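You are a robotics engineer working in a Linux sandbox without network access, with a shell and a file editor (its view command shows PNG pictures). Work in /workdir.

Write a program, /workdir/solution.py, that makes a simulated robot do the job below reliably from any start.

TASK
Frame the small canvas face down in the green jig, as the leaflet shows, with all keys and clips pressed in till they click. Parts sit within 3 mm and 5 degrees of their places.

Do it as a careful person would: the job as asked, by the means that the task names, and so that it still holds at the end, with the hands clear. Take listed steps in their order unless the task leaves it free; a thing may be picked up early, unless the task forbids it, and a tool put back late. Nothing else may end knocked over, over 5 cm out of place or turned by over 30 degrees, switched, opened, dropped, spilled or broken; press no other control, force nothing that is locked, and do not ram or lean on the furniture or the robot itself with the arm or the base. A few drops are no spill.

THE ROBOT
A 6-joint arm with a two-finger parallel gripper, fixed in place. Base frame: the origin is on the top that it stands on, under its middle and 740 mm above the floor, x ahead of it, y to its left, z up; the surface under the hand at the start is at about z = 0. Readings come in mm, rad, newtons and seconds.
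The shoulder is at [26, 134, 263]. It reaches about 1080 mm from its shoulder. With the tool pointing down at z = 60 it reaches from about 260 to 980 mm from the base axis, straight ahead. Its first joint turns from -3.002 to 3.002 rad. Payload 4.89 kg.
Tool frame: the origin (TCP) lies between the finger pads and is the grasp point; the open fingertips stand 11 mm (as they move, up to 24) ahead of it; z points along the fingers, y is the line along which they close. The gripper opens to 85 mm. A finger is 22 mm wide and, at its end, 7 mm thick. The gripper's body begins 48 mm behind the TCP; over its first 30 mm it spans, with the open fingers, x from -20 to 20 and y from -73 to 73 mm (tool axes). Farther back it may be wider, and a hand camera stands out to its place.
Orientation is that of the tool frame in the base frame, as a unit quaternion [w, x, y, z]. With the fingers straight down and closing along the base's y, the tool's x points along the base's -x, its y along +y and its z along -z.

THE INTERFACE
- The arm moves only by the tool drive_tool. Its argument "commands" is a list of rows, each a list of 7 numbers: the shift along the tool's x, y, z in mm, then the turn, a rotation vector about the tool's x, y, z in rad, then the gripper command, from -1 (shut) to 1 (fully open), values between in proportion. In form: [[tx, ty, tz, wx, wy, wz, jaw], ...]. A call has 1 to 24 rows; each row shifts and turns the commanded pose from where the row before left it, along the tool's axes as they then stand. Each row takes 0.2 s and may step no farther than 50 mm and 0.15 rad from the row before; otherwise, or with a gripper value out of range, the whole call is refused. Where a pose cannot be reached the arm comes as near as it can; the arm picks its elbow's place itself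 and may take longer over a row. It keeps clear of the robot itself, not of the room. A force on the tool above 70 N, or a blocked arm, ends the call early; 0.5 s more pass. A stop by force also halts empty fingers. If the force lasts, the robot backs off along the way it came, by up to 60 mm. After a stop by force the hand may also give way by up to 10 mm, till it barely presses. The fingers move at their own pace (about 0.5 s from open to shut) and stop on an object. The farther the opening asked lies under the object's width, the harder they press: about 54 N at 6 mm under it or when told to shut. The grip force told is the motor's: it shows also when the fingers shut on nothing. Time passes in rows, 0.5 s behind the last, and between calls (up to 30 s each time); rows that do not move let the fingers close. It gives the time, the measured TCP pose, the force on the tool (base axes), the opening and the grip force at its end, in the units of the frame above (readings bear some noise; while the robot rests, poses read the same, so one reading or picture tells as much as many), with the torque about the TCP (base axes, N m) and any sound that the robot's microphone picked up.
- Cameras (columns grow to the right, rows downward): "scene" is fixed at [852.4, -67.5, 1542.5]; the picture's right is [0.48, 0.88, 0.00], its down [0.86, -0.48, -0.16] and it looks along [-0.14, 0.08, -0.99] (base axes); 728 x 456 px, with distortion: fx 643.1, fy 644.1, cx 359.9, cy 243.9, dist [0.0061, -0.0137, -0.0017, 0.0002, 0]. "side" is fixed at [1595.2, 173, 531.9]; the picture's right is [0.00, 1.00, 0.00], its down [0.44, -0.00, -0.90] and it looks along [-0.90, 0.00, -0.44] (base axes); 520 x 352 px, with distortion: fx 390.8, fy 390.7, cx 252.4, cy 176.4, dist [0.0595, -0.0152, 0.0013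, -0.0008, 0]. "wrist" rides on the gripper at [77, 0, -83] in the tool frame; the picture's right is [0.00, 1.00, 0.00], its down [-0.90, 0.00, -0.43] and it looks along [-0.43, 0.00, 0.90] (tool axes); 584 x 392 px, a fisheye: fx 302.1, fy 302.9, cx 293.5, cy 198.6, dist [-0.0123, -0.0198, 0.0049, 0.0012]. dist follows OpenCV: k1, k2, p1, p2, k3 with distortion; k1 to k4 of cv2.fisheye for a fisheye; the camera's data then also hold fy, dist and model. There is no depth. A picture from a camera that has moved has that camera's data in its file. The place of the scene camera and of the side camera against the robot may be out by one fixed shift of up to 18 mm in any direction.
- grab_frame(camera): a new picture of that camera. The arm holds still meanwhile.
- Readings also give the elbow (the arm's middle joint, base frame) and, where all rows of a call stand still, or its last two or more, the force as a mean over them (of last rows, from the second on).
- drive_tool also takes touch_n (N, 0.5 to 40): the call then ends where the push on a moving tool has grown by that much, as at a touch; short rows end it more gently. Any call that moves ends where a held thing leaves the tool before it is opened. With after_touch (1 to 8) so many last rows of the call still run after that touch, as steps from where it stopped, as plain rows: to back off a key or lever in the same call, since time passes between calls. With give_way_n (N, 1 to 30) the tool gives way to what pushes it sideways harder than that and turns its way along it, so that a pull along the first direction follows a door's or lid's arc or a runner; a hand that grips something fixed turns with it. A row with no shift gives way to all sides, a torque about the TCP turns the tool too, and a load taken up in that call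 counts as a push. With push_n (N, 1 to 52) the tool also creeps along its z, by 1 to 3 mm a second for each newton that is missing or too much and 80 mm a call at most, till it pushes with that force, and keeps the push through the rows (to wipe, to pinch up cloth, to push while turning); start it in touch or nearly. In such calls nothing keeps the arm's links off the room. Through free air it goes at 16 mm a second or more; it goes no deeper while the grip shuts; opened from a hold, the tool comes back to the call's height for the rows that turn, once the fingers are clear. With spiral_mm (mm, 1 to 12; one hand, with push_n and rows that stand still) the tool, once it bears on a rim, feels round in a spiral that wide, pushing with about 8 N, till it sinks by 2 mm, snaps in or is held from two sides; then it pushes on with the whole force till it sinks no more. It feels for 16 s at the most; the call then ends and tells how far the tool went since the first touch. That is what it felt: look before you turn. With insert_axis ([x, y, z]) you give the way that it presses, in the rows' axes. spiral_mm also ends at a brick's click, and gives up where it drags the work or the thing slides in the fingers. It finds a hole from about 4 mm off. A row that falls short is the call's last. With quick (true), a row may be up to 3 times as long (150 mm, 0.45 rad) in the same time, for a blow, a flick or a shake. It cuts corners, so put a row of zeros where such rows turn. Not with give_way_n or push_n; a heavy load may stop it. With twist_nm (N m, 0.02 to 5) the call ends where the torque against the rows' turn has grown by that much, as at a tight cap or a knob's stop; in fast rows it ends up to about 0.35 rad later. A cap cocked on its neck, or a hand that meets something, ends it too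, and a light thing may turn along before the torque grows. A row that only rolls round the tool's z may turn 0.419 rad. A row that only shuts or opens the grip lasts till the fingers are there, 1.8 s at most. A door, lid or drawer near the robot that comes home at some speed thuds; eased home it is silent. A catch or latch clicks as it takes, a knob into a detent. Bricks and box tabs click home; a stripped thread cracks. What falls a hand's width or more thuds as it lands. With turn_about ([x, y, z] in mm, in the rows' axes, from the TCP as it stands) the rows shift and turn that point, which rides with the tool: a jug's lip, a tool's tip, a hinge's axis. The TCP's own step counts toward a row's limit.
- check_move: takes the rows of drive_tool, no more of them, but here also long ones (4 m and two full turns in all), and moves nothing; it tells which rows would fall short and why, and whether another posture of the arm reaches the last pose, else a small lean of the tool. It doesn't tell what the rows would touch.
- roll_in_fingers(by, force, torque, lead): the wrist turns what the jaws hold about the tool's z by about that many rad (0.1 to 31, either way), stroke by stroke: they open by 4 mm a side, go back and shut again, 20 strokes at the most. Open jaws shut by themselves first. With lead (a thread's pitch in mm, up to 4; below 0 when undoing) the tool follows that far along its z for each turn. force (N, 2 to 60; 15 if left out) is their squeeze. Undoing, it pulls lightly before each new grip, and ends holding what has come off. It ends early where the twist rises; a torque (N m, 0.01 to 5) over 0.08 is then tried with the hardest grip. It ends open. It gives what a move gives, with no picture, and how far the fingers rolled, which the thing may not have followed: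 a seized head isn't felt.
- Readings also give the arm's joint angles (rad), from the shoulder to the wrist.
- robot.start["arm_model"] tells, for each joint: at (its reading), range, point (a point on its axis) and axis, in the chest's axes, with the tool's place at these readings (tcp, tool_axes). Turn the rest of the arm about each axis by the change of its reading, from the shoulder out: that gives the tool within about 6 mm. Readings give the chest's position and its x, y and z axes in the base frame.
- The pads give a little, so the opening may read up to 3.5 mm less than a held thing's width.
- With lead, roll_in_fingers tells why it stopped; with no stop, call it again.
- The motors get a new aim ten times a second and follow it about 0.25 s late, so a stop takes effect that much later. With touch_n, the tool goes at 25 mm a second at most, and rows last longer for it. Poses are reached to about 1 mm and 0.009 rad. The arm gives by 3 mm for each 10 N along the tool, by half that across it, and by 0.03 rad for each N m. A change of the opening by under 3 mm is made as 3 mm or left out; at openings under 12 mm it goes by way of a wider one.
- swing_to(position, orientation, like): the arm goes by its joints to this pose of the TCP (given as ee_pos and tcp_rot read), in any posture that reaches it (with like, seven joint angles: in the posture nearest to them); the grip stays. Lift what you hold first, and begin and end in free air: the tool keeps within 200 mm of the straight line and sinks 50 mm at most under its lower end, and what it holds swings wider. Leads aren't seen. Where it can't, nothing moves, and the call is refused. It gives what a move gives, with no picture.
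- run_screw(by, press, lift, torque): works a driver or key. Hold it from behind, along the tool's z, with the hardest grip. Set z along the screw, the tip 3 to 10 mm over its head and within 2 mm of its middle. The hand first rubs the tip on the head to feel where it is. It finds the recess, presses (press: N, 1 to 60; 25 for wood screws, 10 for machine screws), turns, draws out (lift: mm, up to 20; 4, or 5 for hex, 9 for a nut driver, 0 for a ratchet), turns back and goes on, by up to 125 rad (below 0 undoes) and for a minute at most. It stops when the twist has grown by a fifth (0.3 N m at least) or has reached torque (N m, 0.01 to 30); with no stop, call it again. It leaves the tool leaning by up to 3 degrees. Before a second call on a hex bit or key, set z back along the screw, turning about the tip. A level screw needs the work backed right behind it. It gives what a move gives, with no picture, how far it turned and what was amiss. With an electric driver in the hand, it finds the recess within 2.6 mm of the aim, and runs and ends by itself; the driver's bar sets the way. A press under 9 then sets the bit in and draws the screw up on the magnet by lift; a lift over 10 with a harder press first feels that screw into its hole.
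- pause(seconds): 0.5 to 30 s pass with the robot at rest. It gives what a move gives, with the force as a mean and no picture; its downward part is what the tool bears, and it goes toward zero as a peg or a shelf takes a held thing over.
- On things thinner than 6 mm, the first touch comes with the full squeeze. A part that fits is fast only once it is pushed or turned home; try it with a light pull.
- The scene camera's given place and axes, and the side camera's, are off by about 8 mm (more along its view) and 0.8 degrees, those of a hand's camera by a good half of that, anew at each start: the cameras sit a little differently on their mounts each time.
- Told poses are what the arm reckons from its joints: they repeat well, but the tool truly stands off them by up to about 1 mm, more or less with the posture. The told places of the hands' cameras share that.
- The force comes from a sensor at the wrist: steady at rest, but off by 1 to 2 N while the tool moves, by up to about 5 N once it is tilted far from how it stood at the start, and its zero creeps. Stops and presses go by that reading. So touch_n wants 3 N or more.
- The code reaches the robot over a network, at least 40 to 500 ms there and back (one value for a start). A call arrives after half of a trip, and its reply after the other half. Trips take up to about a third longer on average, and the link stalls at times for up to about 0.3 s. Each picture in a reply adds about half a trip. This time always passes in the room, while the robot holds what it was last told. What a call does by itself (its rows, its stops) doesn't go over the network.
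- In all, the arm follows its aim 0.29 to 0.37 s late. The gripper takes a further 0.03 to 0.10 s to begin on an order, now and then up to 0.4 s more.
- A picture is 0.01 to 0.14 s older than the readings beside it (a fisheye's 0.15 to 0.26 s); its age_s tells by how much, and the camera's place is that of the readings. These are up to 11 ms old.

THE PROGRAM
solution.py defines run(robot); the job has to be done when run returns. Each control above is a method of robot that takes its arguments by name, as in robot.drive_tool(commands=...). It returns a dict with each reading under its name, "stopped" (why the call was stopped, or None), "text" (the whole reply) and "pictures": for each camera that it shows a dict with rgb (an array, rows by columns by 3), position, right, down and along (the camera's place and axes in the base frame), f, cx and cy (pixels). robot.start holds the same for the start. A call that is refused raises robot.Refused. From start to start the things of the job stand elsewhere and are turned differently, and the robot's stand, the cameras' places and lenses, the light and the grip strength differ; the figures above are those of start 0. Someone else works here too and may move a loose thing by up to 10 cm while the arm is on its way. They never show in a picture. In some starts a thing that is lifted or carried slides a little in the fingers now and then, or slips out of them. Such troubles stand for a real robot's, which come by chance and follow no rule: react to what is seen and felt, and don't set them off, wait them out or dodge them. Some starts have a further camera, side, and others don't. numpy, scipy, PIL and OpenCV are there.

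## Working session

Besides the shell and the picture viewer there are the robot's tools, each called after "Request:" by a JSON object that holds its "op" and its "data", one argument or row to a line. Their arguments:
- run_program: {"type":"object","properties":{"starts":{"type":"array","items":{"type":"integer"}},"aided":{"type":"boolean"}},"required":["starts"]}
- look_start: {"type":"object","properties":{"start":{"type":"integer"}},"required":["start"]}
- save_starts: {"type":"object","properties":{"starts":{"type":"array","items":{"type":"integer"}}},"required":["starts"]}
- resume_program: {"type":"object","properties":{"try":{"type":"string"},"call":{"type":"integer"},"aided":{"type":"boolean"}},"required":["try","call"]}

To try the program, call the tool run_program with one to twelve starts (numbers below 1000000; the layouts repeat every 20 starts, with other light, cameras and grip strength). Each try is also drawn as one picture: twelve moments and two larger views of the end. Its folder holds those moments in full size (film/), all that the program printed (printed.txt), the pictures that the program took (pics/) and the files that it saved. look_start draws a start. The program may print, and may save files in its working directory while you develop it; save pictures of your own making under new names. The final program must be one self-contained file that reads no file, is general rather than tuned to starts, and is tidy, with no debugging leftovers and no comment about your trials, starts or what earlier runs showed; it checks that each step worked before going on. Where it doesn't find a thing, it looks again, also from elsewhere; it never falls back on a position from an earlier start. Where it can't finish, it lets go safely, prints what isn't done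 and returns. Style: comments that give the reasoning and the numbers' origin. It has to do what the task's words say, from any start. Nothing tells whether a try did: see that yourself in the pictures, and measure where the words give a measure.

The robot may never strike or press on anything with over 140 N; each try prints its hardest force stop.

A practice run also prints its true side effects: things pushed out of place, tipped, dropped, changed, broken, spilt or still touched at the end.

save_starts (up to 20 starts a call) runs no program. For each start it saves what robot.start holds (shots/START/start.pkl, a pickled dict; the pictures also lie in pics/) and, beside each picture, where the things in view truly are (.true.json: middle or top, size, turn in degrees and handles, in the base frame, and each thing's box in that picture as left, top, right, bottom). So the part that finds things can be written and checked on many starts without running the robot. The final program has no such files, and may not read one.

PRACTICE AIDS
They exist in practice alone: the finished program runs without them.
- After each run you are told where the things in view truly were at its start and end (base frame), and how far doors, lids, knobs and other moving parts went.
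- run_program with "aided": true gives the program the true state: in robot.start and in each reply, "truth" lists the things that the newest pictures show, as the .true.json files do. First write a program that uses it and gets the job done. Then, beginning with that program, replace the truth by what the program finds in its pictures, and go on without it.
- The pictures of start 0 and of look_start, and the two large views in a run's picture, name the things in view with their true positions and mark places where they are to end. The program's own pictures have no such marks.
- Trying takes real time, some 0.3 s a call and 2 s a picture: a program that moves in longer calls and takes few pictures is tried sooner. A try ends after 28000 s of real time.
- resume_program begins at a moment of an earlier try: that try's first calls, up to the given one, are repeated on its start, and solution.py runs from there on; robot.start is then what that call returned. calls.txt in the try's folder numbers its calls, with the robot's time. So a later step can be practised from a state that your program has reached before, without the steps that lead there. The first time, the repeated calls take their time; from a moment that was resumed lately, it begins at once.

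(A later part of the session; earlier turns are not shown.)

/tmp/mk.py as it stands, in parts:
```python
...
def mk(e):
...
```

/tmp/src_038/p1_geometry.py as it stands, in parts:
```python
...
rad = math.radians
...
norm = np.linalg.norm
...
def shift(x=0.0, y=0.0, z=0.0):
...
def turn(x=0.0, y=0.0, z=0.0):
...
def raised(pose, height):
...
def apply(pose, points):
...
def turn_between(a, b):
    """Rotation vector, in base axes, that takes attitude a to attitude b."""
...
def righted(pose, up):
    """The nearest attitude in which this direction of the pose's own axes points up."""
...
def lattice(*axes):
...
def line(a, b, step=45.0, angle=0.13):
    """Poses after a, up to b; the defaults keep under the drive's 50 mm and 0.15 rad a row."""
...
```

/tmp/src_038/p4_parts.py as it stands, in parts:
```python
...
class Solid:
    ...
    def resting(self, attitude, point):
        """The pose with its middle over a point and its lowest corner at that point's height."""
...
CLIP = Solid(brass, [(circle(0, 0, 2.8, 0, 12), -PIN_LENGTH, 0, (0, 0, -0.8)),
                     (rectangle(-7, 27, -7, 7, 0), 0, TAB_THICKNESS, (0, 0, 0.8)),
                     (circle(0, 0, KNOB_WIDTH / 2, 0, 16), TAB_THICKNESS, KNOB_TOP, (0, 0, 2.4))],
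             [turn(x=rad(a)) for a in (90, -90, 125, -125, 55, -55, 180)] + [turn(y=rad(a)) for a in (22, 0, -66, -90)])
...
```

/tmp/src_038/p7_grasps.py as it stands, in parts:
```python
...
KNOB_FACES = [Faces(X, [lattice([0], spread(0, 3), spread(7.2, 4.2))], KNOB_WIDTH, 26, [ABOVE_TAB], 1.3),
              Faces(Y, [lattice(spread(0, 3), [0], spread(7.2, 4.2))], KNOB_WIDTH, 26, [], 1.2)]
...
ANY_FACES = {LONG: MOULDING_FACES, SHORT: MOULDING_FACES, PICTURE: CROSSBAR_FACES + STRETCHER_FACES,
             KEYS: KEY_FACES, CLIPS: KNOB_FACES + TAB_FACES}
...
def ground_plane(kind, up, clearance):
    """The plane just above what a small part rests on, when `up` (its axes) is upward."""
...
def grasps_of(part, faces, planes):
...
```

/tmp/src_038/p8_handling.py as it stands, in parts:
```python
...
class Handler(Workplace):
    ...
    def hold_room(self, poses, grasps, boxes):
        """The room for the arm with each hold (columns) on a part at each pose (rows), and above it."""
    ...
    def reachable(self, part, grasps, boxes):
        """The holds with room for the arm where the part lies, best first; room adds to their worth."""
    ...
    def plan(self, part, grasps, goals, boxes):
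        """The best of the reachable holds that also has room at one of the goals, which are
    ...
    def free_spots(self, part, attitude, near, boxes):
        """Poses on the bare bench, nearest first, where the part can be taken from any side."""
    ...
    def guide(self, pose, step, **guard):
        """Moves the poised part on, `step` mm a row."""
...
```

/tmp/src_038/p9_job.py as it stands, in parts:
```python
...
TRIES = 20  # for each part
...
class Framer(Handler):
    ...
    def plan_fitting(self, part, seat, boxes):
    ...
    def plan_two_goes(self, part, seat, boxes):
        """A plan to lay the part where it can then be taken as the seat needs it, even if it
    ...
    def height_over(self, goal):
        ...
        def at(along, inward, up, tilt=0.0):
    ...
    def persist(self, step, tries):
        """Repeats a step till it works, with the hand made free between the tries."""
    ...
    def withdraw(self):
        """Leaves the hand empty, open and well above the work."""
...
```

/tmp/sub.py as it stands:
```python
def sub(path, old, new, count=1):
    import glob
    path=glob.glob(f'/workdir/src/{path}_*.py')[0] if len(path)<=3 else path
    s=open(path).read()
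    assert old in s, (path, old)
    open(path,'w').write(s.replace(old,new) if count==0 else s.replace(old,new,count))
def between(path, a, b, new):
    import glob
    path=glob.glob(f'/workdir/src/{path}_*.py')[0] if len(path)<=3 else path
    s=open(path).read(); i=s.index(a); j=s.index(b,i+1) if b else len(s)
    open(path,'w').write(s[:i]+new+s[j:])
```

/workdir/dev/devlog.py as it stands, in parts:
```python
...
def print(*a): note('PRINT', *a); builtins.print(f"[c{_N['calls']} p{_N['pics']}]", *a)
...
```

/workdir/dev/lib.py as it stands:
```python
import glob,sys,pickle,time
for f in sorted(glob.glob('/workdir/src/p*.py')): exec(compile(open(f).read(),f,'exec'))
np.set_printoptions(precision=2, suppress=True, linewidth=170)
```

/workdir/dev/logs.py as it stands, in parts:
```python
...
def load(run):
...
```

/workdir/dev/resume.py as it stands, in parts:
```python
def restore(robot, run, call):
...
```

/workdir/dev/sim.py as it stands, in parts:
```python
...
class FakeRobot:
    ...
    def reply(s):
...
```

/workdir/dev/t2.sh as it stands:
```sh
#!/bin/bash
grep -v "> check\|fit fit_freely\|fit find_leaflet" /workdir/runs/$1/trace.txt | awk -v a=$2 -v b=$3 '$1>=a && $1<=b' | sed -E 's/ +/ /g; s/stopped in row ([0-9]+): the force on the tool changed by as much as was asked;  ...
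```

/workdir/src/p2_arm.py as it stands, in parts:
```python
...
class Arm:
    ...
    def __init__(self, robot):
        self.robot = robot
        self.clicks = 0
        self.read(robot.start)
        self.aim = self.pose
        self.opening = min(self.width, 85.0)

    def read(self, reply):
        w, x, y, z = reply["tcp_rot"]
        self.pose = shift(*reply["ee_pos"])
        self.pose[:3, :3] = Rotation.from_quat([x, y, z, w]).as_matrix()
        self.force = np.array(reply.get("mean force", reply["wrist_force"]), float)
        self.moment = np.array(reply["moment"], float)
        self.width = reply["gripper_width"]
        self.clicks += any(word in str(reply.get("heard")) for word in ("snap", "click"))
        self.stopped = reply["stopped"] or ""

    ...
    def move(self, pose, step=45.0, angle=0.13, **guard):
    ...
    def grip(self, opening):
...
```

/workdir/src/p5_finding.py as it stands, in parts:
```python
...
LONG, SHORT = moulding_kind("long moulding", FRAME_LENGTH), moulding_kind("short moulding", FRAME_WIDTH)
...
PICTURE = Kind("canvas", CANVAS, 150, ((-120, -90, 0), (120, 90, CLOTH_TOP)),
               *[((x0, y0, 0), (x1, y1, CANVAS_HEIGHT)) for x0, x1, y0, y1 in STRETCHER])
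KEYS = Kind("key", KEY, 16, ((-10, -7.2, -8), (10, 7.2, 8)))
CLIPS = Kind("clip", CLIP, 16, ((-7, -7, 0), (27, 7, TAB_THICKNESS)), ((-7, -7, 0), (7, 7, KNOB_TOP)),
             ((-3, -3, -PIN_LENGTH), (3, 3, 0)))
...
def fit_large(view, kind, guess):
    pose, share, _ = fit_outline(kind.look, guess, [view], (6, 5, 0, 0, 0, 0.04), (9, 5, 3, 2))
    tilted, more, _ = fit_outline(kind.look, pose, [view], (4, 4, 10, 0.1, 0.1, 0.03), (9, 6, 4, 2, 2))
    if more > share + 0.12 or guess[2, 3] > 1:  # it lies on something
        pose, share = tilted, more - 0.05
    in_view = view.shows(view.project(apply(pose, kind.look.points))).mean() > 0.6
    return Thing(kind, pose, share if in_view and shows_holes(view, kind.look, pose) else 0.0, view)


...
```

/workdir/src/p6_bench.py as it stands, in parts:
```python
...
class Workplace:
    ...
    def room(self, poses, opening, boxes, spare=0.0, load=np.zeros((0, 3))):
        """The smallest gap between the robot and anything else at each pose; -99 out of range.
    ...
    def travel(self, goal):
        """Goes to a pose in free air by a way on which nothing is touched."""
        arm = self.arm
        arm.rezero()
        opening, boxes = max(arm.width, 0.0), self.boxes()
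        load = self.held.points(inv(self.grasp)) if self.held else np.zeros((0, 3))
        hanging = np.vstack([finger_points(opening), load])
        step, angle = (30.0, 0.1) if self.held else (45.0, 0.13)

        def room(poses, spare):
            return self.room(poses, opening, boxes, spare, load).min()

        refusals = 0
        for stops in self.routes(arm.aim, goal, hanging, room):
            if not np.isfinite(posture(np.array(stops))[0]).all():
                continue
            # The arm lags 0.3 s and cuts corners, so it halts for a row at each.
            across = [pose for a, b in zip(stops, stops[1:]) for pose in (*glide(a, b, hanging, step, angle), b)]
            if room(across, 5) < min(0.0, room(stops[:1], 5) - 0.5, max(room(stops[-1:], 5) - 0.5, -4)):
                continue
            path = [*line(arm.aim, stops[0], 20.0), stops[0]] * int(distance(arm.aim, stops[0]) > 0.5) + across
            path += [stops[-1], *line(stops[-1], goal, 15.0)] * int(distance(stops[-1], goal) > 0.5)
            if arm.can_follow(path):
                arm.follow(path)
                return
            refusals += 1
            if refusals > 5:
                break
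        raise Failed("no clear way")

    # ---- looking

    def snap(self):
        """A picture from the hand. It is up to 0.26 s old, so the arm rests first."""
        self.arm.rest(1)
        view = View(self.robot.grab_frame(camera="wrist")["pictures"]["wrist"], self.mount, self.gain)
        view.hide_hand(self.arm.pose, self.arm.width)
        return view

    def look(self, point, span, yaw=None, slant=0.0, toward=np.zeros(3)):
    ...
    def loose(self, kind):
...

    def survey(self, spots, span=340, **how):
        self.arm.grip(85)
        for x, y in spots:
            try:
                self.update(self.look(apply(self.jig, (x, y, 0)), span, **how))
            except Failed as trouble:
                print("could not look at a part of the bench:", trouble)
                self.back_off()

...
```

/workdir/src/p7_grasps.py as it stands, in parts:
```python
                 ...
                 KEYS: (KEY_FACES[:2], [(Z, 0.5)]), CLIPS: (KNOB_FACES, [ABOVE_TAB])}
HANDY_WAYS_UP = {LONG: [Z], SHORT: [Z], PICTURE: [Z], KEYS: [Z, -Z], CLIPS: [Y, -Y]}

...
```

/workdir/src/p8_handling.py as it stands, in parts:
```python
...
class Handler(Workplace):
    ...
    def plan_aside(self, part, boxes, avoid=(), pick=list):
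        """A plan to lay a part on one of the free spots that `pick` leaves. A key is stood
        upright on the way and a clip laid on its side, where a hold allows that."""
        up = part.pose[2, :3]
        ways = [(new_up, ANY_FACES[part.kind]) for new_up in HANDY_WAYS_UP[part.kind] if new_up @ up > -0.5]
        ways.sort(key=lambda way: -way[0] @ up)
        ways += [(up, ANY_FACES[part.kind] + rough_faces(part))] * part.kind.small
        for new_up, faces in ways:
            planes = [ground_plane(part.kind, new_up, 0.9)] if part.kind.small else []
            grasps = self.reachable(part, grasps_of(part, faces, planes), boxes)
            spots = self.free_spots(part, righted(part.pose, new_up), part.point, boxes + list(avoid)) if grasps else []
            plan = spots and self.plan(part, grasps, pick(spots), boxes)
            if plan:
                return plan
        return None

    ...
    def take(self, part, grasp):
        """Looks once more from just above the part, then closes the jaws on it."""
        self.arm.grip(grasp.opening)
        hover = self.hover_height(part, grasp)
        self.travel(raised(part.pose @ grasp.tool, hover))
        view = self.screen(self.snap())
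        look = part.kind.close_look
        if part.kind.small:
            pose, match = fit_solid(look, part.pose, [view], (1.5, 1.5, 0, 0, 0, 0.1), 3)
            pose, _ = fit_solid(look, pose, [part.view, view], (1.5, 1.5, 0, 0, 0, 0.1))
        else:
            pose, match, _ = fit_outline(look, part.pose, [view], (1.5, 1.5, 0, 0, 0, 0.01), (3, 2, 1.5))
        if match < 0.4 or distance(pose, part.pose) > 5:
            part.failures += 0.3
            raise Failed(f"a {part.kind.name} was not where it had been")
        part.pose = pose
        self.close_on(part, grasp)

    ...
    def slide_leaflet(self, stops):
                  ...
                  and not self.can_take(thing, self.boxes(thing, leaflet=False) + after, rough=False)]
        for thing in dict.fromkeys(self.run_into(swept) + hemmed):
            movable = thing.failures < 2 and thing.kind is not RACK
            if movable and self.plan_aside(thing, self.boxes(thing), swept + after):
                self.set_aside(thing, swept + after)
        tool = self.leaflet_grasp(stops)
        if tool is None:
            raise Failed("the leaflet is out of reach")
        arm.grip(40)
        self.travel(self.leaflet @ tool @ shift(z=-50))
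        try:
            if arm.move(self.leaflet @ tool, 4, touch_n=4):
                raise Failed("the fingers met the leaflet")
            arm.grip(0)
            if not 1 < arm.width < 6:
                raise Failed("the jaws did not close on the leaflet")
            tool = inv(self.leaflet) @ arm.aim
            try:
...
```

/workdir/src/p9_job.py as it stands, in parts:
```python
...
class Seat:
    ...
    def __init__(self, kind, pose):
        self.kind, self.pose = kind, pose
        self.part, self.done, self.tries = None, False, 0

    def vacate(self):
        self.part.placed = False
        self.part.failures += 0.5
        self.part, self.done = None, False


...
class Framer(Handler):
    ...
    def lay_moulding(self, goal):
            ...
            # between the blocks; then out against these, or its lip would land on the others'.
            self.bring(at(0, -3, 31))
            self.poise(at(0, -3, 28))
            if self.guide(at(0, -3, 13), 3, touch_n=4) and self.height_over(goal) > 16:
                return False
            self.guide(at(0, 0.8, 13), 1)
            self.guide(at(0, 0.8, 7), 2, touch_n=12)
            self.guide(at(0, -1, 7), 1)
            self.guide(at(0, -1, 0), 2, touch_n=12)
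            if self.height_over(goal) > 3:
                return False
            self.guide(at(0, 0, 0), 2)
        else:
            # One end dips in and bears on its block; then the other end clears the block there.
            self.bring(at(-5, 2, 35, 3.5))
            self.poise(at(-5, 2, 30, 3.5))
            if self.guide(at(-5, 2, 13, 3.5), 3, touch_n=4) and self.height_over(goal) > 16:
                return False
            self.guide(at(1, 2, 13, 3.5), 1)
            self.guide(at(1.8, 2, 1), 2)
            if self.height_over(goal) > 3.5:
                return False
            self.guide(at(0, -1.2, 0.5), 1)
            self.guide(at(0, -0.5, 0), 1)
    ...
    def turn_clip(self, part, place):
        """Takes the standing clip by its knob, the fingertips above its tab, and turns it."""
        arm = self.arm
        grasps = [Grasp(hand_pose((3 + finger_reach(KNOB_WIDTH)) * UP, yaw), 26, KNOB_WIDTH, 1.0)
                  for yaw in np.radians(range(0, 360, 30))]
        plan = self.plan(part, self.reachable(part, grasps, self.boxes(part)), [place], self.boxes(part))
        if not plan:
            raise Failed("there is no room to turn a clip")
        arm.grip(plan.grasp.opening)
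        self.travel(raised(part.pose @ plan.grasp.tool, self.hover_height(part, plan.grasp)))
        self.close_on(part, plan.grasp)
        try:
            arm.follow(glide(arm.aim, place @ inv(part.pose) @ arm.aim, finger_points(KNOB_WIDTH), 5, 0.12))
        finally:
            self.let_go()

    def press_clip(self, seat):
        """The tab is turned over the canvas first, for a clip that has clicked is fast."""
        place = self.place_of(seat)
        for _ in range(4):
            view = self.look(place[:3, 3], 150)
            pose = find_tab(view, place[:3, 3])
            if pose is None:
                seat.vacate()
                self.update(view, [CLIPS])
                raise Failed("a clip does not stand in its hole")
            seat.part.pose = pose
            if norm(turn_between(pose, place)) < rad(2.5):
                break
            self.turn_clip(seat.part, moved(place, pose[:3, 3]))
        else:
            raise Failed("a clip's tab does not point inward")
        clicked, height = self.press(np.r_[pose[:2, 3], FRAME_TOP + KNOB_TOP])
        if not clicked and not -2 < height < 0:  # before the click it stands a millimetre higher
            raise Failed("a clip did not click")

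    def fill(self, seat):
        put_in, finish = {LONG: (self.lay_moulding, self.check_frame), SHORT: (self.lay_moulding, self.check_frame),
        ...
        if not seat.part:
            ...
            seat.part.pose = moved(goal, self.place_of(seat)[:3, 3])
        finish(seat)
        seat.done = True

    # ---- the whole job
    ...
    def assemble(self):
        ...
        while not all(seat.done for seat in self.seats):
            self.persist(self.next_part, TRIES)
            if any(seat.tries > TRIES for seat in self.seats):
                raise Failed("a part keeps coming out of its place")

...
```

```bash
cd /workdir; export OMP_NUM_THREADS=1 OPENBLAS_NUM_THREADS=1; python3 - <<'E'
exec(open('/tmp/sub.py').read())
sub('p5','''    if more > share + 0.12 or guess[2, 3] > 1:  # it lies on something''','''    if share < min(more - 0.12, 0.75) or guess[2, 3] > 1:  # it lies on something''')
sub('p6','''    # ---- looking
''','''    def set_jaws(self, opening):
        """Opens or shuts the empty hand, drawn back to where the fingers are free to swing."""
        arm, boxes = self.arm, self.boxes()
        stops = [raised(arm.aim @ shift(z=-back), up)
                 for up, back in sorted(lattice([0, 15, 35, 70], [0, 30, 60]), key=sum)]
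        if opening != arm.opening:
            gaps = np.min([self.room(stops, width, boxes, 2) for width in np.linspace(arm.opening, opening, 8)], 0)
            least = min(self.room([arm.aim], arm.opening, boxes)[0], 0) - 0.5
            for stop, gap in zip(stops, gaps) if gaps[0] <= 0 else ():
                if gap > 0 and self.room(line(arm.aim, stop, 15.0), arm.opening, boxes).min() >= least:
                    arm.move(stop, 20)
                    break
            arm.grip(opening)

    # ---- looking
''')
sub('p6','''    def survey(self, spots, span=340, **how):
        self.arm.grip(85)''','''    def survey(self, spots, span=340, **how):
        self.set_jaws(85)''')
sub('p8','self.arm.grip(85)','self.set_jaws(85)',0)
sub('p9','self.arm.grip(85)','self.set_jaws(85)',0)
sub('p8','self.arm.grip(grasp.opening)','self.set_jaws(grasp.opening)')
sub('p8','''        arm.grip(40)
        self.travel(''','''        self.set_jaws(40)
        self.travel(''')
sub('p9','''        arm = self.arm
        arm.grip(0)
''','''        arm = self.arm
        self.set_jaws(0)
''')
sub('p9','        arm.grip(plan.grasp.opening)','        self.set_jaws(plan.grasp.opening)')
sub('p9','            arm.grip(85)','            self.set_jaws(85)')
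# pops
sub('p2','        self.clicks = 0\n','        self.clicks = self.pops = 0\n')
sub('p2','''        self.stopped = reply["stopped"] or ""''','''        self.pops += "pop" in str(reply.get("heard"))
        self.stopped = reply["stopped"] or ""''')
sub('p9','''        self.part, self.done, self.tries = None, False, 0
''','''        self.part, self.done, self.tries = None, False, 0
        self.fast = False  # the part has been pressed home once
''')
sub('p9','        self.part, self.done = None, False\n','        self.part, self.done, self.fast = None, False, False\n')
sub('p9','            if norm(turn_between(pose, place)) < rad(2.5):','            if norm(turn_between(pose, place)) < rad(4.5 if seat.fast else 2.5):')
sub('p9','not -2 < height < 0:','not -4 < height < 0:')
sub('p9','''        finish(seat)
        seat.done = True
''','''        finish(seat)
        seat.done, seat.fast = True, seat.kind.small
''')
sub('p9','''            self.persist(self.next_part, TRIES)
''','''            pops = self.arm.pops
            self.persist(self.next_part, TRIES)
            if self.arm.pops > pops:  # a push fit has come undone, so all are pressed again
                for seat in self.seats:
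                    seat.done &= not seat.fast
''')
# clip on its knob
sub('p7','''HANDY_WAYS_UP = {LONG: [Z], SHORT: [Z], PICTURE: [Z], KEYS: [Z, -Z], CLIPS: [Y, -Y]}''','''# From these the hand can turn a part upright in one go; a clip that is upside down is first tipped tab up.
HANDY_WAYS_UP = {LONG: [Z], SHORT: [Z], PICTURE: [Z], KEYS: [Z, -Z], CLIPS: [Y, -Y, X]}''')
sub('p9','''            self.guide(at(0, -1, 0), 2, touch_n=12)
            if self.height_over(goal) > 3:
                return False
''','''            self.guide(at(0, -1, 0), 2, touch_n=12)
            if self.height_over(goal) > 3:  # an end stands on a block; it drops in once the other bears on its own
                for along, inward in ((0, 0.8), (2.5, 0.8), (-2.5, 0.8), (0, -1)):
                    self.guide(at(along, inward, 3.5), 1)
                self.guide(at(0, -1, 0), 2, touch_n=12)
            if self.height_over(goal) > 3:
                return False
''')
E
cat > /tmp/a8.py <<'E'
exec(open('/workdir/dev/mk.py').read())
L=load('038_start57'); f=mk(L[86]); f.arm.aim=f.arm.pose=L[85]['tool']; f.arm.opening=85
f.arm.move=lambda p,*a: print('move',p[:3,3]-f.arm.aim[:3,3]); f.arm.grip=lambda o: print('grip',o)
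t=time.time(); f.set_jaws(26); print(time.time()-t)
L=load('038_start44'); e=L[110]; f=mk(e); f.frame=e['frame']
part=min(f.loose(CLIPS),key=lambda t:norm(t.point-apply(f.jig,(380,300,11)))); print(part.pose[2,:3])
for att in CLIP.attitudes:
  for seat in f.seats[-4:]:
    res=[]
    for yaw in (0,1.5,3,4.5):
        part.pose=CLIP.resting(turn(z=yaw)@att,apply(f.jig,(380,300,0))); n=''
        for k in range(4):
            if f.plan_fitting(part,seat,f.boxes(part)): n+='F'; break
            p=f.plan_two_goes(part,seat,f.boxes(part))
            if not p: n+='-'; break
            part.pose=p.goal; up=part.pose[2,:3]; n+='XYZ'[np.abs(up).argmax()] if up[np.abs(up).argmax()]>0 else 'xyz'[np.abs(up).argmax()]
        res.append(n)
    print(res,end=' ')
  print(att[2,:3])
E
time python3 /tmp/a8.py
```

```text
move [ 0.  0. 15.]
grip 26
0.03690075874328613
[ 0.  0. -1.]
['F', 'YF', 'YF', 'YF'] ['F', 'YF', 'YF', 'YF'] ['F', 'YF', 'YF', 'YF'] ['F', 'YF', 'YF', 'YF'] [0. 1. 0.]
['yF', 'yF', 'F', 'yF'] ['yF', 'yF', 'F', 'yF'] ['yF', 'yF', 'F', 'yF'] ['yF', 'yF', 'F', 'yF'] [ 0. -1.  0.]
['YF', 'YYF', 'YYYY', 'YYYY'] ['YF', 'YYF', 'YYYY', 'YYYY'] ['YF', 'YYF', 'YYYY', 'YYYY'] ['YF', 'YYF', 'YYYY', 'YYYY'] [ 0.    0.82 -0.57]
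['yyyy', 'yyyy', 'yF', 'yF'] ['yyyy', 'yyyy', 'yF', 'yF'] ['yyyy', 'yyyy', 'yF', 'yF'] ['yyyy', 'yyyy', 'yF', 'yF'] [-0.   -0.82 -0.57]
['F', 'F', 'F', 'F'] ['F', 'F', 'F', 'F'] ['F', 'F', 'F', 'F'] ['F', 'F', 'F', 'F'] [0.   0.82 0.57]
['F', 'F', 'F', 'F'] ['F', 'F', 'F', 'F'] ['F', 'F', 'F', 'F'] ['F', 'F', 'F', 'F'] [ 0.   -0.82  0.57]
['zzzz', 'zzzz', 'zzzz', 'zzzz'] ['zzzz', 'zzzz', 'zzzz', 'zzzz'] ['zzzz', 'zzzz', 'zzzz', 'zzzz'] ['zzzz', 'zzzz', 'zzzz', 'zzzz'] [ 0.  0. -1.]
['F', 'F', 'F', 'F'] ['F', 'F', 'F', 'F'] ['F', 'F', 'F', 'F'] ['F', 'F', 'F', 'F'] [-0.37  0.    0.93]
['F', 'F', 'F', 'F'] ['F', 'F', 'F', 'F'] ['F', 'F', 'F', 'F'] ['F', 'F', 'F', 'F'] [0. 0. 1.]
['F', 'F', 'F', 'F'] ['F', 'F', 'F', 'F'] ['F', 'F', 'F', 'F'] ['F', 'F', 'F', 'F'] [0.91 0.   0.41]
['XF', 'F', 'XF', 'XF'] ['XF', 'F', 'XF', 'XF'] ['XF', 'F', 'XF', 'XF'] ['XF', 'F', 'XF', 'XF'] [1. 0. 0.]
real	3m6.645s
user	3m2.607s
sys	0m3.936s
```

```bash
cd /workdir; export OMP_NUM_THREADS=1 OPENBLAS_NUM_THREADS=1; cat > /tmp/a9.py <<'E'
exec(open('/workdir/dev/mk.py').read())
L=load('038_start44'); e=L[110]; f=mk(e); f.frame=e['frame']
part=min(f.loose(CLIPS),key=lambda t:norm(t.point-apply(f.jig,(380,300,11))))
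for att,yaw in ((CLIP.attitudes[6],0),(CLIP.attitudes[6],1.5),(CLIP.attitudes[6],3),(CLIP.attitudes[6],4.5),(CLIP.attitudes[2],3)):
    part.pose=CLIP.resting(turn(z=yaw)@att,apply(f.jig,(380,300,0))); boxes=f.boxes(part)
    for new_up in (Y,X):
        planes=[ground_plane(CLIPS,new_up,0.9)]
        g=grasps_of(part,ANY_FACES[CLIPS],planes); r=f.reachable(part,g,boxes)
        spots=f.free_spots(part,righted(part.pose,new_up),part.point,boxes)
        print(att[2,:3],yaw,new_up,len(g),len(r),len(spots),r and f.hold_room(spots,r,boxes).max().round(1),[(x.tool[:3,2].round(2).tolist(),round(x.worth,2)) for x in g][:8:2])
E
python3 /tmp/a9.py
```

```text
[ 0.  0. -1.] 0 [0. 1. 0.] 0 0 100 [] []
[ 0.  0. -1.] 0 [1. 0. 0.] 6 4 100 -51.9 [([0.0, 0.0, 1.0], np.float64(0.9)), ([0.0, 0.0, 1.0], np.float64(0.42)), ([-0.26, 0.0, 0.97], np.float64(0.37))]
[ 0.  0. -1.] 1.5 [0. 1. 0.] 0 0 100 [] []
[ 0.  0. -1.] 1.5 [1. 0. 0.] 6 4 100 -46.0 [([0.0, 0.0, 1.0], np.float64(0.9)), ([0.0, 0.0, 1.0], np.float64(0.42)), ([-0.26, 0.0, 0.97], np.float64(0.37))]
[ 0.  0. -1.] 3 [0. 1. 0.] 0 0 100 [] []
[ 0.  0. -1.] 3 [1. 0. 0.] 6 4 100 -46.0 [([0.0, 0.0, 1.0], np.float64(0.9)), ([0.0, 0.0, 1.0], np.float64(0.42)), ([-0.26, 0.0, 0.97], np.float64(0.37))]
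[ 0.  0. -1.] 4.5 [0. 1. 0.] 0 0 100 [] []
[ 0.  0. -1.] 4.5 [1. 0. 0.] 6 6 100 -12.8 [([0.0, 0.0, 1.0], np.float64(0.9)), ([0.0, 0.0, 1.0], np.float64(0.42)), ([-0.26, 0.0, 0.97], np.float64(0.37))]
[ 0.    0.82 -0.57] 3 [0. 1. 0.] 12 0 100 [] [([0.0, -1.0, 0.0], np.float64(0.65)), ([0.0, -1.0, 0.0], np.float64(0.47)), ([-0.26, -0.97, 0.0], np.float64(0.36)), ([-0.26, -0.97, 0.0], np.float64(0.16))]
[ 0.    0.82 -0.57] 3 [1. 0. 0.] 12 0 100 [] [([0.0, -1.0, 0.0], np.float64(0.65)), ([0.0, -1.0, 0.0], np.float64(0.47)), ([-0.26, -0.97, 0.0], np.float64(0.36)), ([-0.26, -0.97, 0.0], np.float64(0.16))]
```

```bash
cd /workdir; export OMP_NUM_THREADS=1 OPENBLAS_NUM_THREADS=1; python3 - <<'E'
exec(open('/tmp/sub.py').read())
sub('p7','''# From these the hand can turn a part upright in one go; a clip that is upside down is first tipped tab up.
HANDY_WAYS_UP = {LONG: [Z], SHORT: [Z], PICTURE: [Z], KEYS: [Z, -Z], CLIPS: [Y, -Y, X]}''','''HANDY_WAYS_UP = {LONG: [Z], SHORT: [Z], PICTURE: [Z], KEYS: [Z, -Z], CLIPS: [Y, -Y]}
# A clip that stands on its knob cannot be laid down in one go, but from 51 degrees on it topples.
TOPPLING = apply(turn(y=rad(-66)), -Z)''')
sub('p8','''        ways += [(up, ANY_FACES''','''        ways += [(TOPPLING, KNOB_FACES)] * (part.kind is CLIPS and bool(up[2] < -0.9))
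        ways += [(up, ANY_FACES''')
E
cat > /tmp/a9.py <<'E'
exec(open('/workdir/dev/mk.py').read())
print(TOPPLING)
L=load('038_start44'); e=L[110]; f=mk(e); f.frame=e['frame']
part=min(f.loose(CLIPS),key=lambda t:norm(t.point-apply(f.jig,(380,300,11))))
for at in ((380,300,0),(150,220,0),(250,-60,0),(480,100,0)):
  for yaw in (0,1.5,3,4.5):
    part.pose=CLIP.resting(turn(z=yaw)@CLIP.attitudes[6],apply(f.jig,at)); boxes=f.boxes(part)
    p=f.plan_two_goes(part,f.seats[-1],boxes)
    print(at,yaw,p and (p.goal[2,:3],p.grasp.tool[:3,2:].T.round(2).tolist(),round(p.grasp.worth,2)))
E
python3 /tmp/a9.py; cat dev/ex12.py
```

```text
[ 0.91  0.   -0.41]
(380, 300, 0) 0 (array([ 0.91, -0.  , -0.41]), [[0.0, 0.0, 1.0], [5.0, 0.0, -13.05]], np.float64(1.2))
(380, 300, 0) 1.5 (array([ 0.91, -0.  , -0.41]), [[0.0, 0.0, 1.0], [5.0, 0.0, -13.05]], np.float64(1.2))
(380, 300, 0) 3 (array([ 0.91,  0.  , -0.41]), [[0.0, 0.0, 1.0], [5.0, 0.0, -13.05]], np.float64(1.2))
(380, 300, 0) 4.5 (array([ 0.91, -0.  , -0.41]), [[0.0, 0.0, 1.0], [5.0, 0.0, -13.05]], np.float64(1.2))
(150, 220, 0) 0 (array([ 0.,  0., -1.]), [[-0.35, -0.61, 0.71], [15.63, 9.75, -13.71]], np.float64(0.03))
(150, 220, 0) 1.5 (array([ 0.,  0., -1.]), [[0.0, -0.0, 1.0], [2.43, 8.73, -12.95]], np.float64(0.59))
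(150, 220, 0) 3 (array([ 0.,  0., -1.]), [[0.0, -0.0, 1.0], [-0.4, -7.8, -12.95]], np.float64(0.59))
(150, 220, 0) 4.5 (array([ 0.,  0., -1.]), [[-0.38, 0.59, 0.71], [15.88, -9.11, -13.71]], np.float64(0.07))
(250, -60, 0) 0 (array([ 0.,  0., -1.]), [[0.0, 0.0, 1.0], [0.0, 0.0, -13.05]], np.float64(1.23))
(250, -60, 0) 1.5 (array([ 0.91, -0.  , -0.41]), [[0.0, 0.0, 1.0], [5.0, 0.0, -13.05]], np.float64(1.2))
(250, -60, 0) 3 (array([ 0.91,  0.  , -0.41]), [[0.0, 0.0, 1.0], [5.0, 0.0, -13.05]], np.float64(1.2))
(250, -60, 0) 4.5 (array([ 0.91, -0.  , -0.41]), [[0.0, 0.0, 1.0], [5.0, 0.0, -13.05]], np.float64(1.2))
(480, 100, 0) 0 (array([ 0.,  0., -1.]), [[0.35, -0.35, 0.87], [0.9, 9.1, -15.25]], np.float64(0.44))
(480, 100, 0) 1.5 (array([ 0.,  0., -1.]), [[0.5, 0.0, 0.87], [-4.94, 0.0, -15.35]], np.float64(0.85))
(480, 100, 0) 3 (array([ 0.,  0., -1.]), [[-0.06, 0.5, 0.87], [10.69, -5.68, -15.19]], np.float64(0.44))
(480, 100, 0) 4.5 (array([ 0.91, -0.  , -0.41]), [[-0.71, 0.0, 0.71], [11.31, 0.0, -14.01]], np.float64(0.67))
import re
def run(robot):
    a=Arm(robot); out=[]; rng=np.random.default_rng(1)
    q0=posture(a.aim[None])[0][0]
    while len(out)<700:
        f=rad(rng.uniform(-75,115)); r=rng.uniform(120,520); z=rng.uniform(20,420)
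        tilt=rng.uniform(0,1.25)*(rng.random()<.8); d=rng.uniform(0,math.tau)
        T=shift(60+r*math.cos(f),r*math.sin(f),z)@turn(tilt*math.cos(d),tilt*math.sin(d),0)@hand_pose((0,0,0),rng.uniform(0,math.tau))
        q=posture(T[None])[0]
        if not np.all((q>JOINT_LOW)&(q<JOINT_HIGH)): continue
        Q=q0+np.r_[np.linspace(0,.5,5)[1:],np.linspace(.5,1,21)[1:]][:,None]*(q[0]-q0)
        W=tool_poses(Q)
        try: t=robot.check_move(commands=a.rows(W))['text']
        except robot.Refused as e: t='refused '+str(e)
        out.append((Q,t))
    pickle.dump(out,open('self.pkl','wb'))
```

```bash
cd /workdir; export OMP_NUM_THREADS=1 OPENBLAS_NUM_THREADS=1; sed -i 's/TOPPLING = apply(turn(y=rad(-66)), -Z)/TOPPLING = apply(turn(y=rad(-60)), -Z)/' src/p7_grasps.py; python3 /tmp/a9.py | cut -c1-90; cat dev/resume.py > /tmp/x1.py; cat >> /tmp/x1.py <<'E'
def run(robot):
    f = restore(robot, '038_start44', 1045); f.arm.opening = 26.0
    for s in f.seats: s.fast = s.done and s.kind.small
    try:
        f.persist(f.next_part, 2)
    except Failed as e: print('FAILED', e)
    print([s.done for s in f.seats])
    for s in f.seats: s.done &= not s.fast
    while not all(s.done for s in f.seats): f.persist(f.next_part, 2)
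    f.withdraw()
E
dev/build.sh /tmp/x1.py
```

```text
[ 0.87  0.   -0.5 ]
(380, 300, 0) 0 (array([ 0.87,  0.  , -0.5 ]), [[0.0, 0.0, 1.0], [5.0, 0.0, -13.05]], np.f
(380, 300, 0) 1.5 (array([ 0.87, -0.  , -0.5 ]), [[0.0, 0.0, 1.0], [5.0, 0.0, -13.05]], np
(380, 300, 0) 3 (array([ 0.87,  0.  , -0.5 ]), [[0.0, 0.0, 1.0], [5.0, 0.0, -13.05]], np.f
(380, 300, 0) 4.5 (array([ 0.87,  0.  , -0.5 ]), [[0.0, 0.0, 1.0], [5.0, 0.0, -13.05]], np
(150, 220, 0) 0 (array([ 0.,  0., -1.]), [[-0.35, -0.61, 0.71], [15.63, 9.75, -13.71]], np
(150, 220, 0) 1.5 (array([ 0.,  0., -1.]), [[0.0, -0.0, 1.0], [2.43, 8.73, -12.95]], np.fl
(150, 220, 0) 3 (array([ 0.,  0., -1.]), [[0.0, -0.0, 1.0], [-0.4, -7.8, -12.95]], np.floa
(150, 220, 0) 4.5 (array([ 0.,  0., -1.]), [[-0.38, 0.59, 0.71], [15.88, -9.11, -13.71]], 
(250, -60, 0) 0 (array([ 0.87,  0.  , -0.5 ]), [[-0.26, 0.0, 0.97], [7.05, 0.0, -15.24]], 
(250, -60, 0) 1.5 (array([ 0.87, -0.  , -0.5 ]), [[0.0, 0.0, 1.0], [5.0, 0.0, -13.05]], np
(250, -60, 0) 3 (array([ 0.87,  0.  , -0.5 ]), [[0.0, 0.0, 1.0], [5.0, 0.0, -13.05]], np.f
(250, -60, 0) 4.5 (array([ 0.87,  0.  , -0.5 ]), [[0.0, 0.0, 1.0], [5.0, 0.0, -13.05]], np
(480, 100, 0) 0 (array([ 0.,  0., -1.]), [[0.35, -0.35, 0.87], [0.9, 9.1, -15.25]], np.flo
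(480, 100, 0) 1.5 (array([ 0.,  0., -1.]), [[0.5, 0.0, 0.87], [-4.94, 0.0, -15.35]], np.fl
(480, 100, 0) 3 (array([ 0.,  0., -1.]), [[-0.06, 0.5, 0.87], [10.69, -5.68, -15.19]], np.
(480, 100, 0) 4.5 (array([ 0.87,  0.  , -0.5 ]), [[-0.71, 0.0, 0.71], [9.55, 0.0, -13.66]]
built
```

Request:
{"op": "resume_program", "data": {
  "try": "038_start44",
  "call": 1045,
  "aided": true
}}

```text
start 44: the program crashed; ended at 1823 s after 108 calls; force stops 0; side effects: none; picture: runs/039_start44/film.png
truly, at the start (base frame, mm): long frame moulding middle [397.0, 1.0, 12.0], turned 134.0 degrees; short frame moulding middle [295.0, -144.0, 12.0], turned 133.0 degrees; long frame moulding middle [349.0, -76.0, 12.0], turned -41.0 degrees; short frame moulding middle [278.0, -290.0, 12.0], turned -32.0 degrees; small canvas middle [917.0, 339.0, 9.0], turned -145.0 degrees; dovetail key middle [653.0, 364.0, 8.0], turned -10.0 degrees; canvas clip middle [500.0, 469.0, 7.0], turned 49.0 degrees; dovetail key middle [842.0, 476.0, 8.0], turned -50.0 degrees; canvas clip middle [707.0, 645.0, 7.0], turned -108.0 degrees; dovetail key middle [888.0, 545.0, 8.0], turned 97.0 degrees; canvas clip middle [811.0, 193.0, 7.0], turned 69.0 degrees; dovetail key middle [505.0, 575.0, 8.0], turned 30.0 degrees; canvas clip middle [765.0, 409.0, 7.0], turned -133.0 degrees; leaflet middle [297.0, 297.0, 133.0], turned 41.0 degrees; clip holder middle [728.0, 488.0, 8.0], turned 45.0 degrees
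truly, at the end (base frame, mm): long frame moulding middle [524.0, 183.0, 24.0], turned -135.0 degrees; short frame moulding middle [503.0, 14.0, 24.0], turned -45.0 degrees; long frame moulding middle [672.0, 36.0, 24.0], turned 45.0 degrees; short frame moulding middle [693.0, 205.0, 24.0], turned 135.0 degrees; small canvas middle [598.0, 110.0, 27.0], turned 45.0 degrees; dovetail key middle [619.0, 283.0, 28.0], turned -44.0 degrees; canvas clip middle [530.0, 177.0, 37.0], turned -133.0 degrees; dovetail key middle [772.0, 131.0, 28.0], turned 45.0 degrees; canvas clip middle [774.0, 406.0, 16.0], turned -157.0 degrees; dovetail key middle [424.0, 88.0, 28.0], turned 45.0 degrees; canvas clip middle [687.0, 199.0, 37.0], turned 134.0 degrees; dovetail key middle [577.0, -64.0, 28.0], turned -45.0 degrees; canvas clip middle [666.0, 42.0, 37.0], turned 45.0 degrees; clip holder middle [728.0, 488.0, 8.0], turned 45.0 degrees
[c9 p2] trying again: a clip was not where it had been
[c46 p6] trying again: a clip was not where it had been
[c46 p6] FAILED a clip was not where it had been
[c46 p6] [True, True, True, True, True, True, True, True, True, True, True, True, False]
[c96 p8] trying again: the arm fell short
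[c108 p8] trying again: the arm fell short
Traceback (most recent call last):
  File "solution.py", line 2488, in run
    while not all(s.done for s in f.seats): f.persist(f.next_part, 2)
                                            ~~~~~~~~~^^^^^^^^^^^^^^^^
  File "solution.py", line 2340, in persist
    raise Failed(trouble)
<run_path>.Failed: the arm fell short
```

```bash
cd /workdir; export OMP_NUM_THREADS=1 OPENBLAS_NUM_THREADS=1; dev/t2.sh 039_start44 0 200 170; python3 dev/logs.py 039_start44 "range(8)" 4 0.6
```

```text
0 p0 fill <seat clip [-136. -0.]>
4 p1 search_near 
9 p2 fit fit_large 0.19 [-0.2 -5.3 0. 0. 0. -0.1]
9 p2 fit fit_large 0.22 [ 0.3 -2.9 -6.5 -2.6 4.3 -1.6]
9 p2 fit fit_large 0.22 [ 2.4 -5.3 0. 0. 0. 0.5]
9 p2 fit fit_large 0.19 [-3.1 0.3 -7.7 -1.7 -0.2 -0.5]
9 p2 fit fit_large 0.19 [-0.2 -5.3 0. 0. 0. -0.1]
9 p2 fit fit_large 0.22 [ 0.3 -2.9 -6.5 -2.6 4.3 -1.6]
9 p2 fit fit_large 0.22 [ 2.4 -5.3 0. 0. 0. 0.5]
9 p2 fit fit_large 0.19 [-3.1 0.3 -7.7 -1.7 -0.2 -0.5]
9 p2 fit fit_large 0.15 [-6.4 -5.4 0. 0. 0. -0.2]
9 p2 fit fit_large 0.15 [-0.2 -0.1 -0.2 0.1 0. -0. ]
9 p2 fit fit_large 0.17 [ 6.3 -5.6 0. 0. 0. -0.1]
9 p2 fit fit_large 0.15 [ 0.3 0.1 -0.6 -0.1 -0.1 -0. ]
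9 p2 fit fit_large 1.00 [-0.9 -3.1 0. 0. 0. -0.1]
9 p2 fit fit_large 1.00 [-0. -0.1 0.4 -0.7 -0.2 0.1]
9 p2 PRINT trying again: a clip was not where it had been
9 p2 recover a clip
9 p2 fill <seat clip [-136. -0.]>
13 p3 take <clip [380. 300. 11.] m0.99 f0> <g o26 w1.20>
18 p4 fit take 0.97 [-0.1 0.2 0. -0. -0. 0. ]
18 p4 fit take 0.98 [ 0.1 -0.1 0. 0. -0. 0.1]
18 p4 close_on <clip [380. 300. 11.] m0.99 f0> <g o26 w1.20>
27 p4 = [386.3 291.8 12. ]/128.4 F [0.97 0.54 0.07] M [-0.09 0.15 0.02] w 13.9
27 p4 set_down [337.8 94.6 12.1]/68.3
41 p5 search_near 
46 p6 fit fit_large 0.18 [-2.4 -5.1 0. 0. 0. -0. ]
46 p6 fit fit_large 0.18 [-0.8 -0.1 -2.9 -0.9 1.4 0.3]
46 p6 fit fit_large 0.23 [ 0.3 -0.4 0. 0. 0. 3. ]
46 p6 fit fit_large 0.23 [ 0.6 -0.9 -4.6 0.7 -1.2 0.9]
46 p6 fit fit_large 0.18 [-2.4 -5.1 0. 0. 0. -0. ]
46 p6 fit fit_large 0.18 [-0.8 -0.1 -2.9 -0.9 1.4 0.3]
46 p6 fit fit_large 0.23 [ 0.3 -0.4 0. 0. 0. 3. ]
46 p6 fit fit_large 0.23 [ 0.6 -0.9 -4.6 0.7 -1.2 0.9]
46 p6 fit fit_large 0.23 [ 0.3 -0.4 0. 0. 0. 3. ]
46 p6 fit fit_large 0.23 [ 0.6 -0.9 -4.6 0.7 -1.2 0.9]
46 p6 fit fit_large 0.18 [-2.4 -5.1 0. 0. 0. -0. ]
46 p6 fit fit_large 0.18 [-0.8 -0.1 -2.9 -0.9 1.4 0.3]
46 p6 fit fit_large 0.17 [ 0. -0.6 0. 0. 0. -4.1]
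46 p6 fit fit_large 0.24 [ 3.4 -1.9 -10. 1. -6.9 0.7]
46 p6 fit fit_large 0.17 [-6.4 -5.2 0. 0. 0. 0. ]
46 p6 fit fit_large 0.15 [-0.4 0.1 -0.9 -0.2 0.2 0. ]
46 p6 fit fit_large 1.00 [ 0.7 2.5 0. 0. 0. -0. ]
46 p6 fit fit_large 1.00 [-0. 0.1 0.9 1.3 -0. 0. ]
46 p6 fit fit_large 1.00 [-2.3 2.5 0. 0. 0. -0. ]
46 p6 fit fit_large 1.00 [-0. 0.1 0.9 1.3 -0. 0. ]
46 p6 PRINT trying again: a clip was not where it had been
46 p6 PRINT FAILED a clip was not where it had been
46 p6 PRINT [True, True, True, True, True, True, True, True, True, True, True, True, False]
46 p6 fill <seat key [138. 108.]>
46 p6 press 
59 p6 = False -0.399 F [ 1.2 0.6 -0.5] M [-0.1 0.21 0.01] w 0.0
64 p7 fit press_key 1.00 [ 0.2 -1.5 0. 0. 0. 0.5]
64 p7 fill <seat key [-138. -108.]>
64 p7 press 
77 p7 = False -0.299 F [ 1. 0.5 -0.9] M [-0.09 0.18 0.01] w 0.0
82 p8 fit press_key 1.00 [ 1. -1.7 0. 0. 0. 0.4]
82 p8 fill <seat key [ 138. -108.]>
82 p8 press 
96 p8 PRINT trying again: the arm fell short
96 p8 recover the ar
96 p8 fill <seat key [ 138. -108.]>
96 p8 press 
108 p8 PRINT trying again: the arm fell short
```

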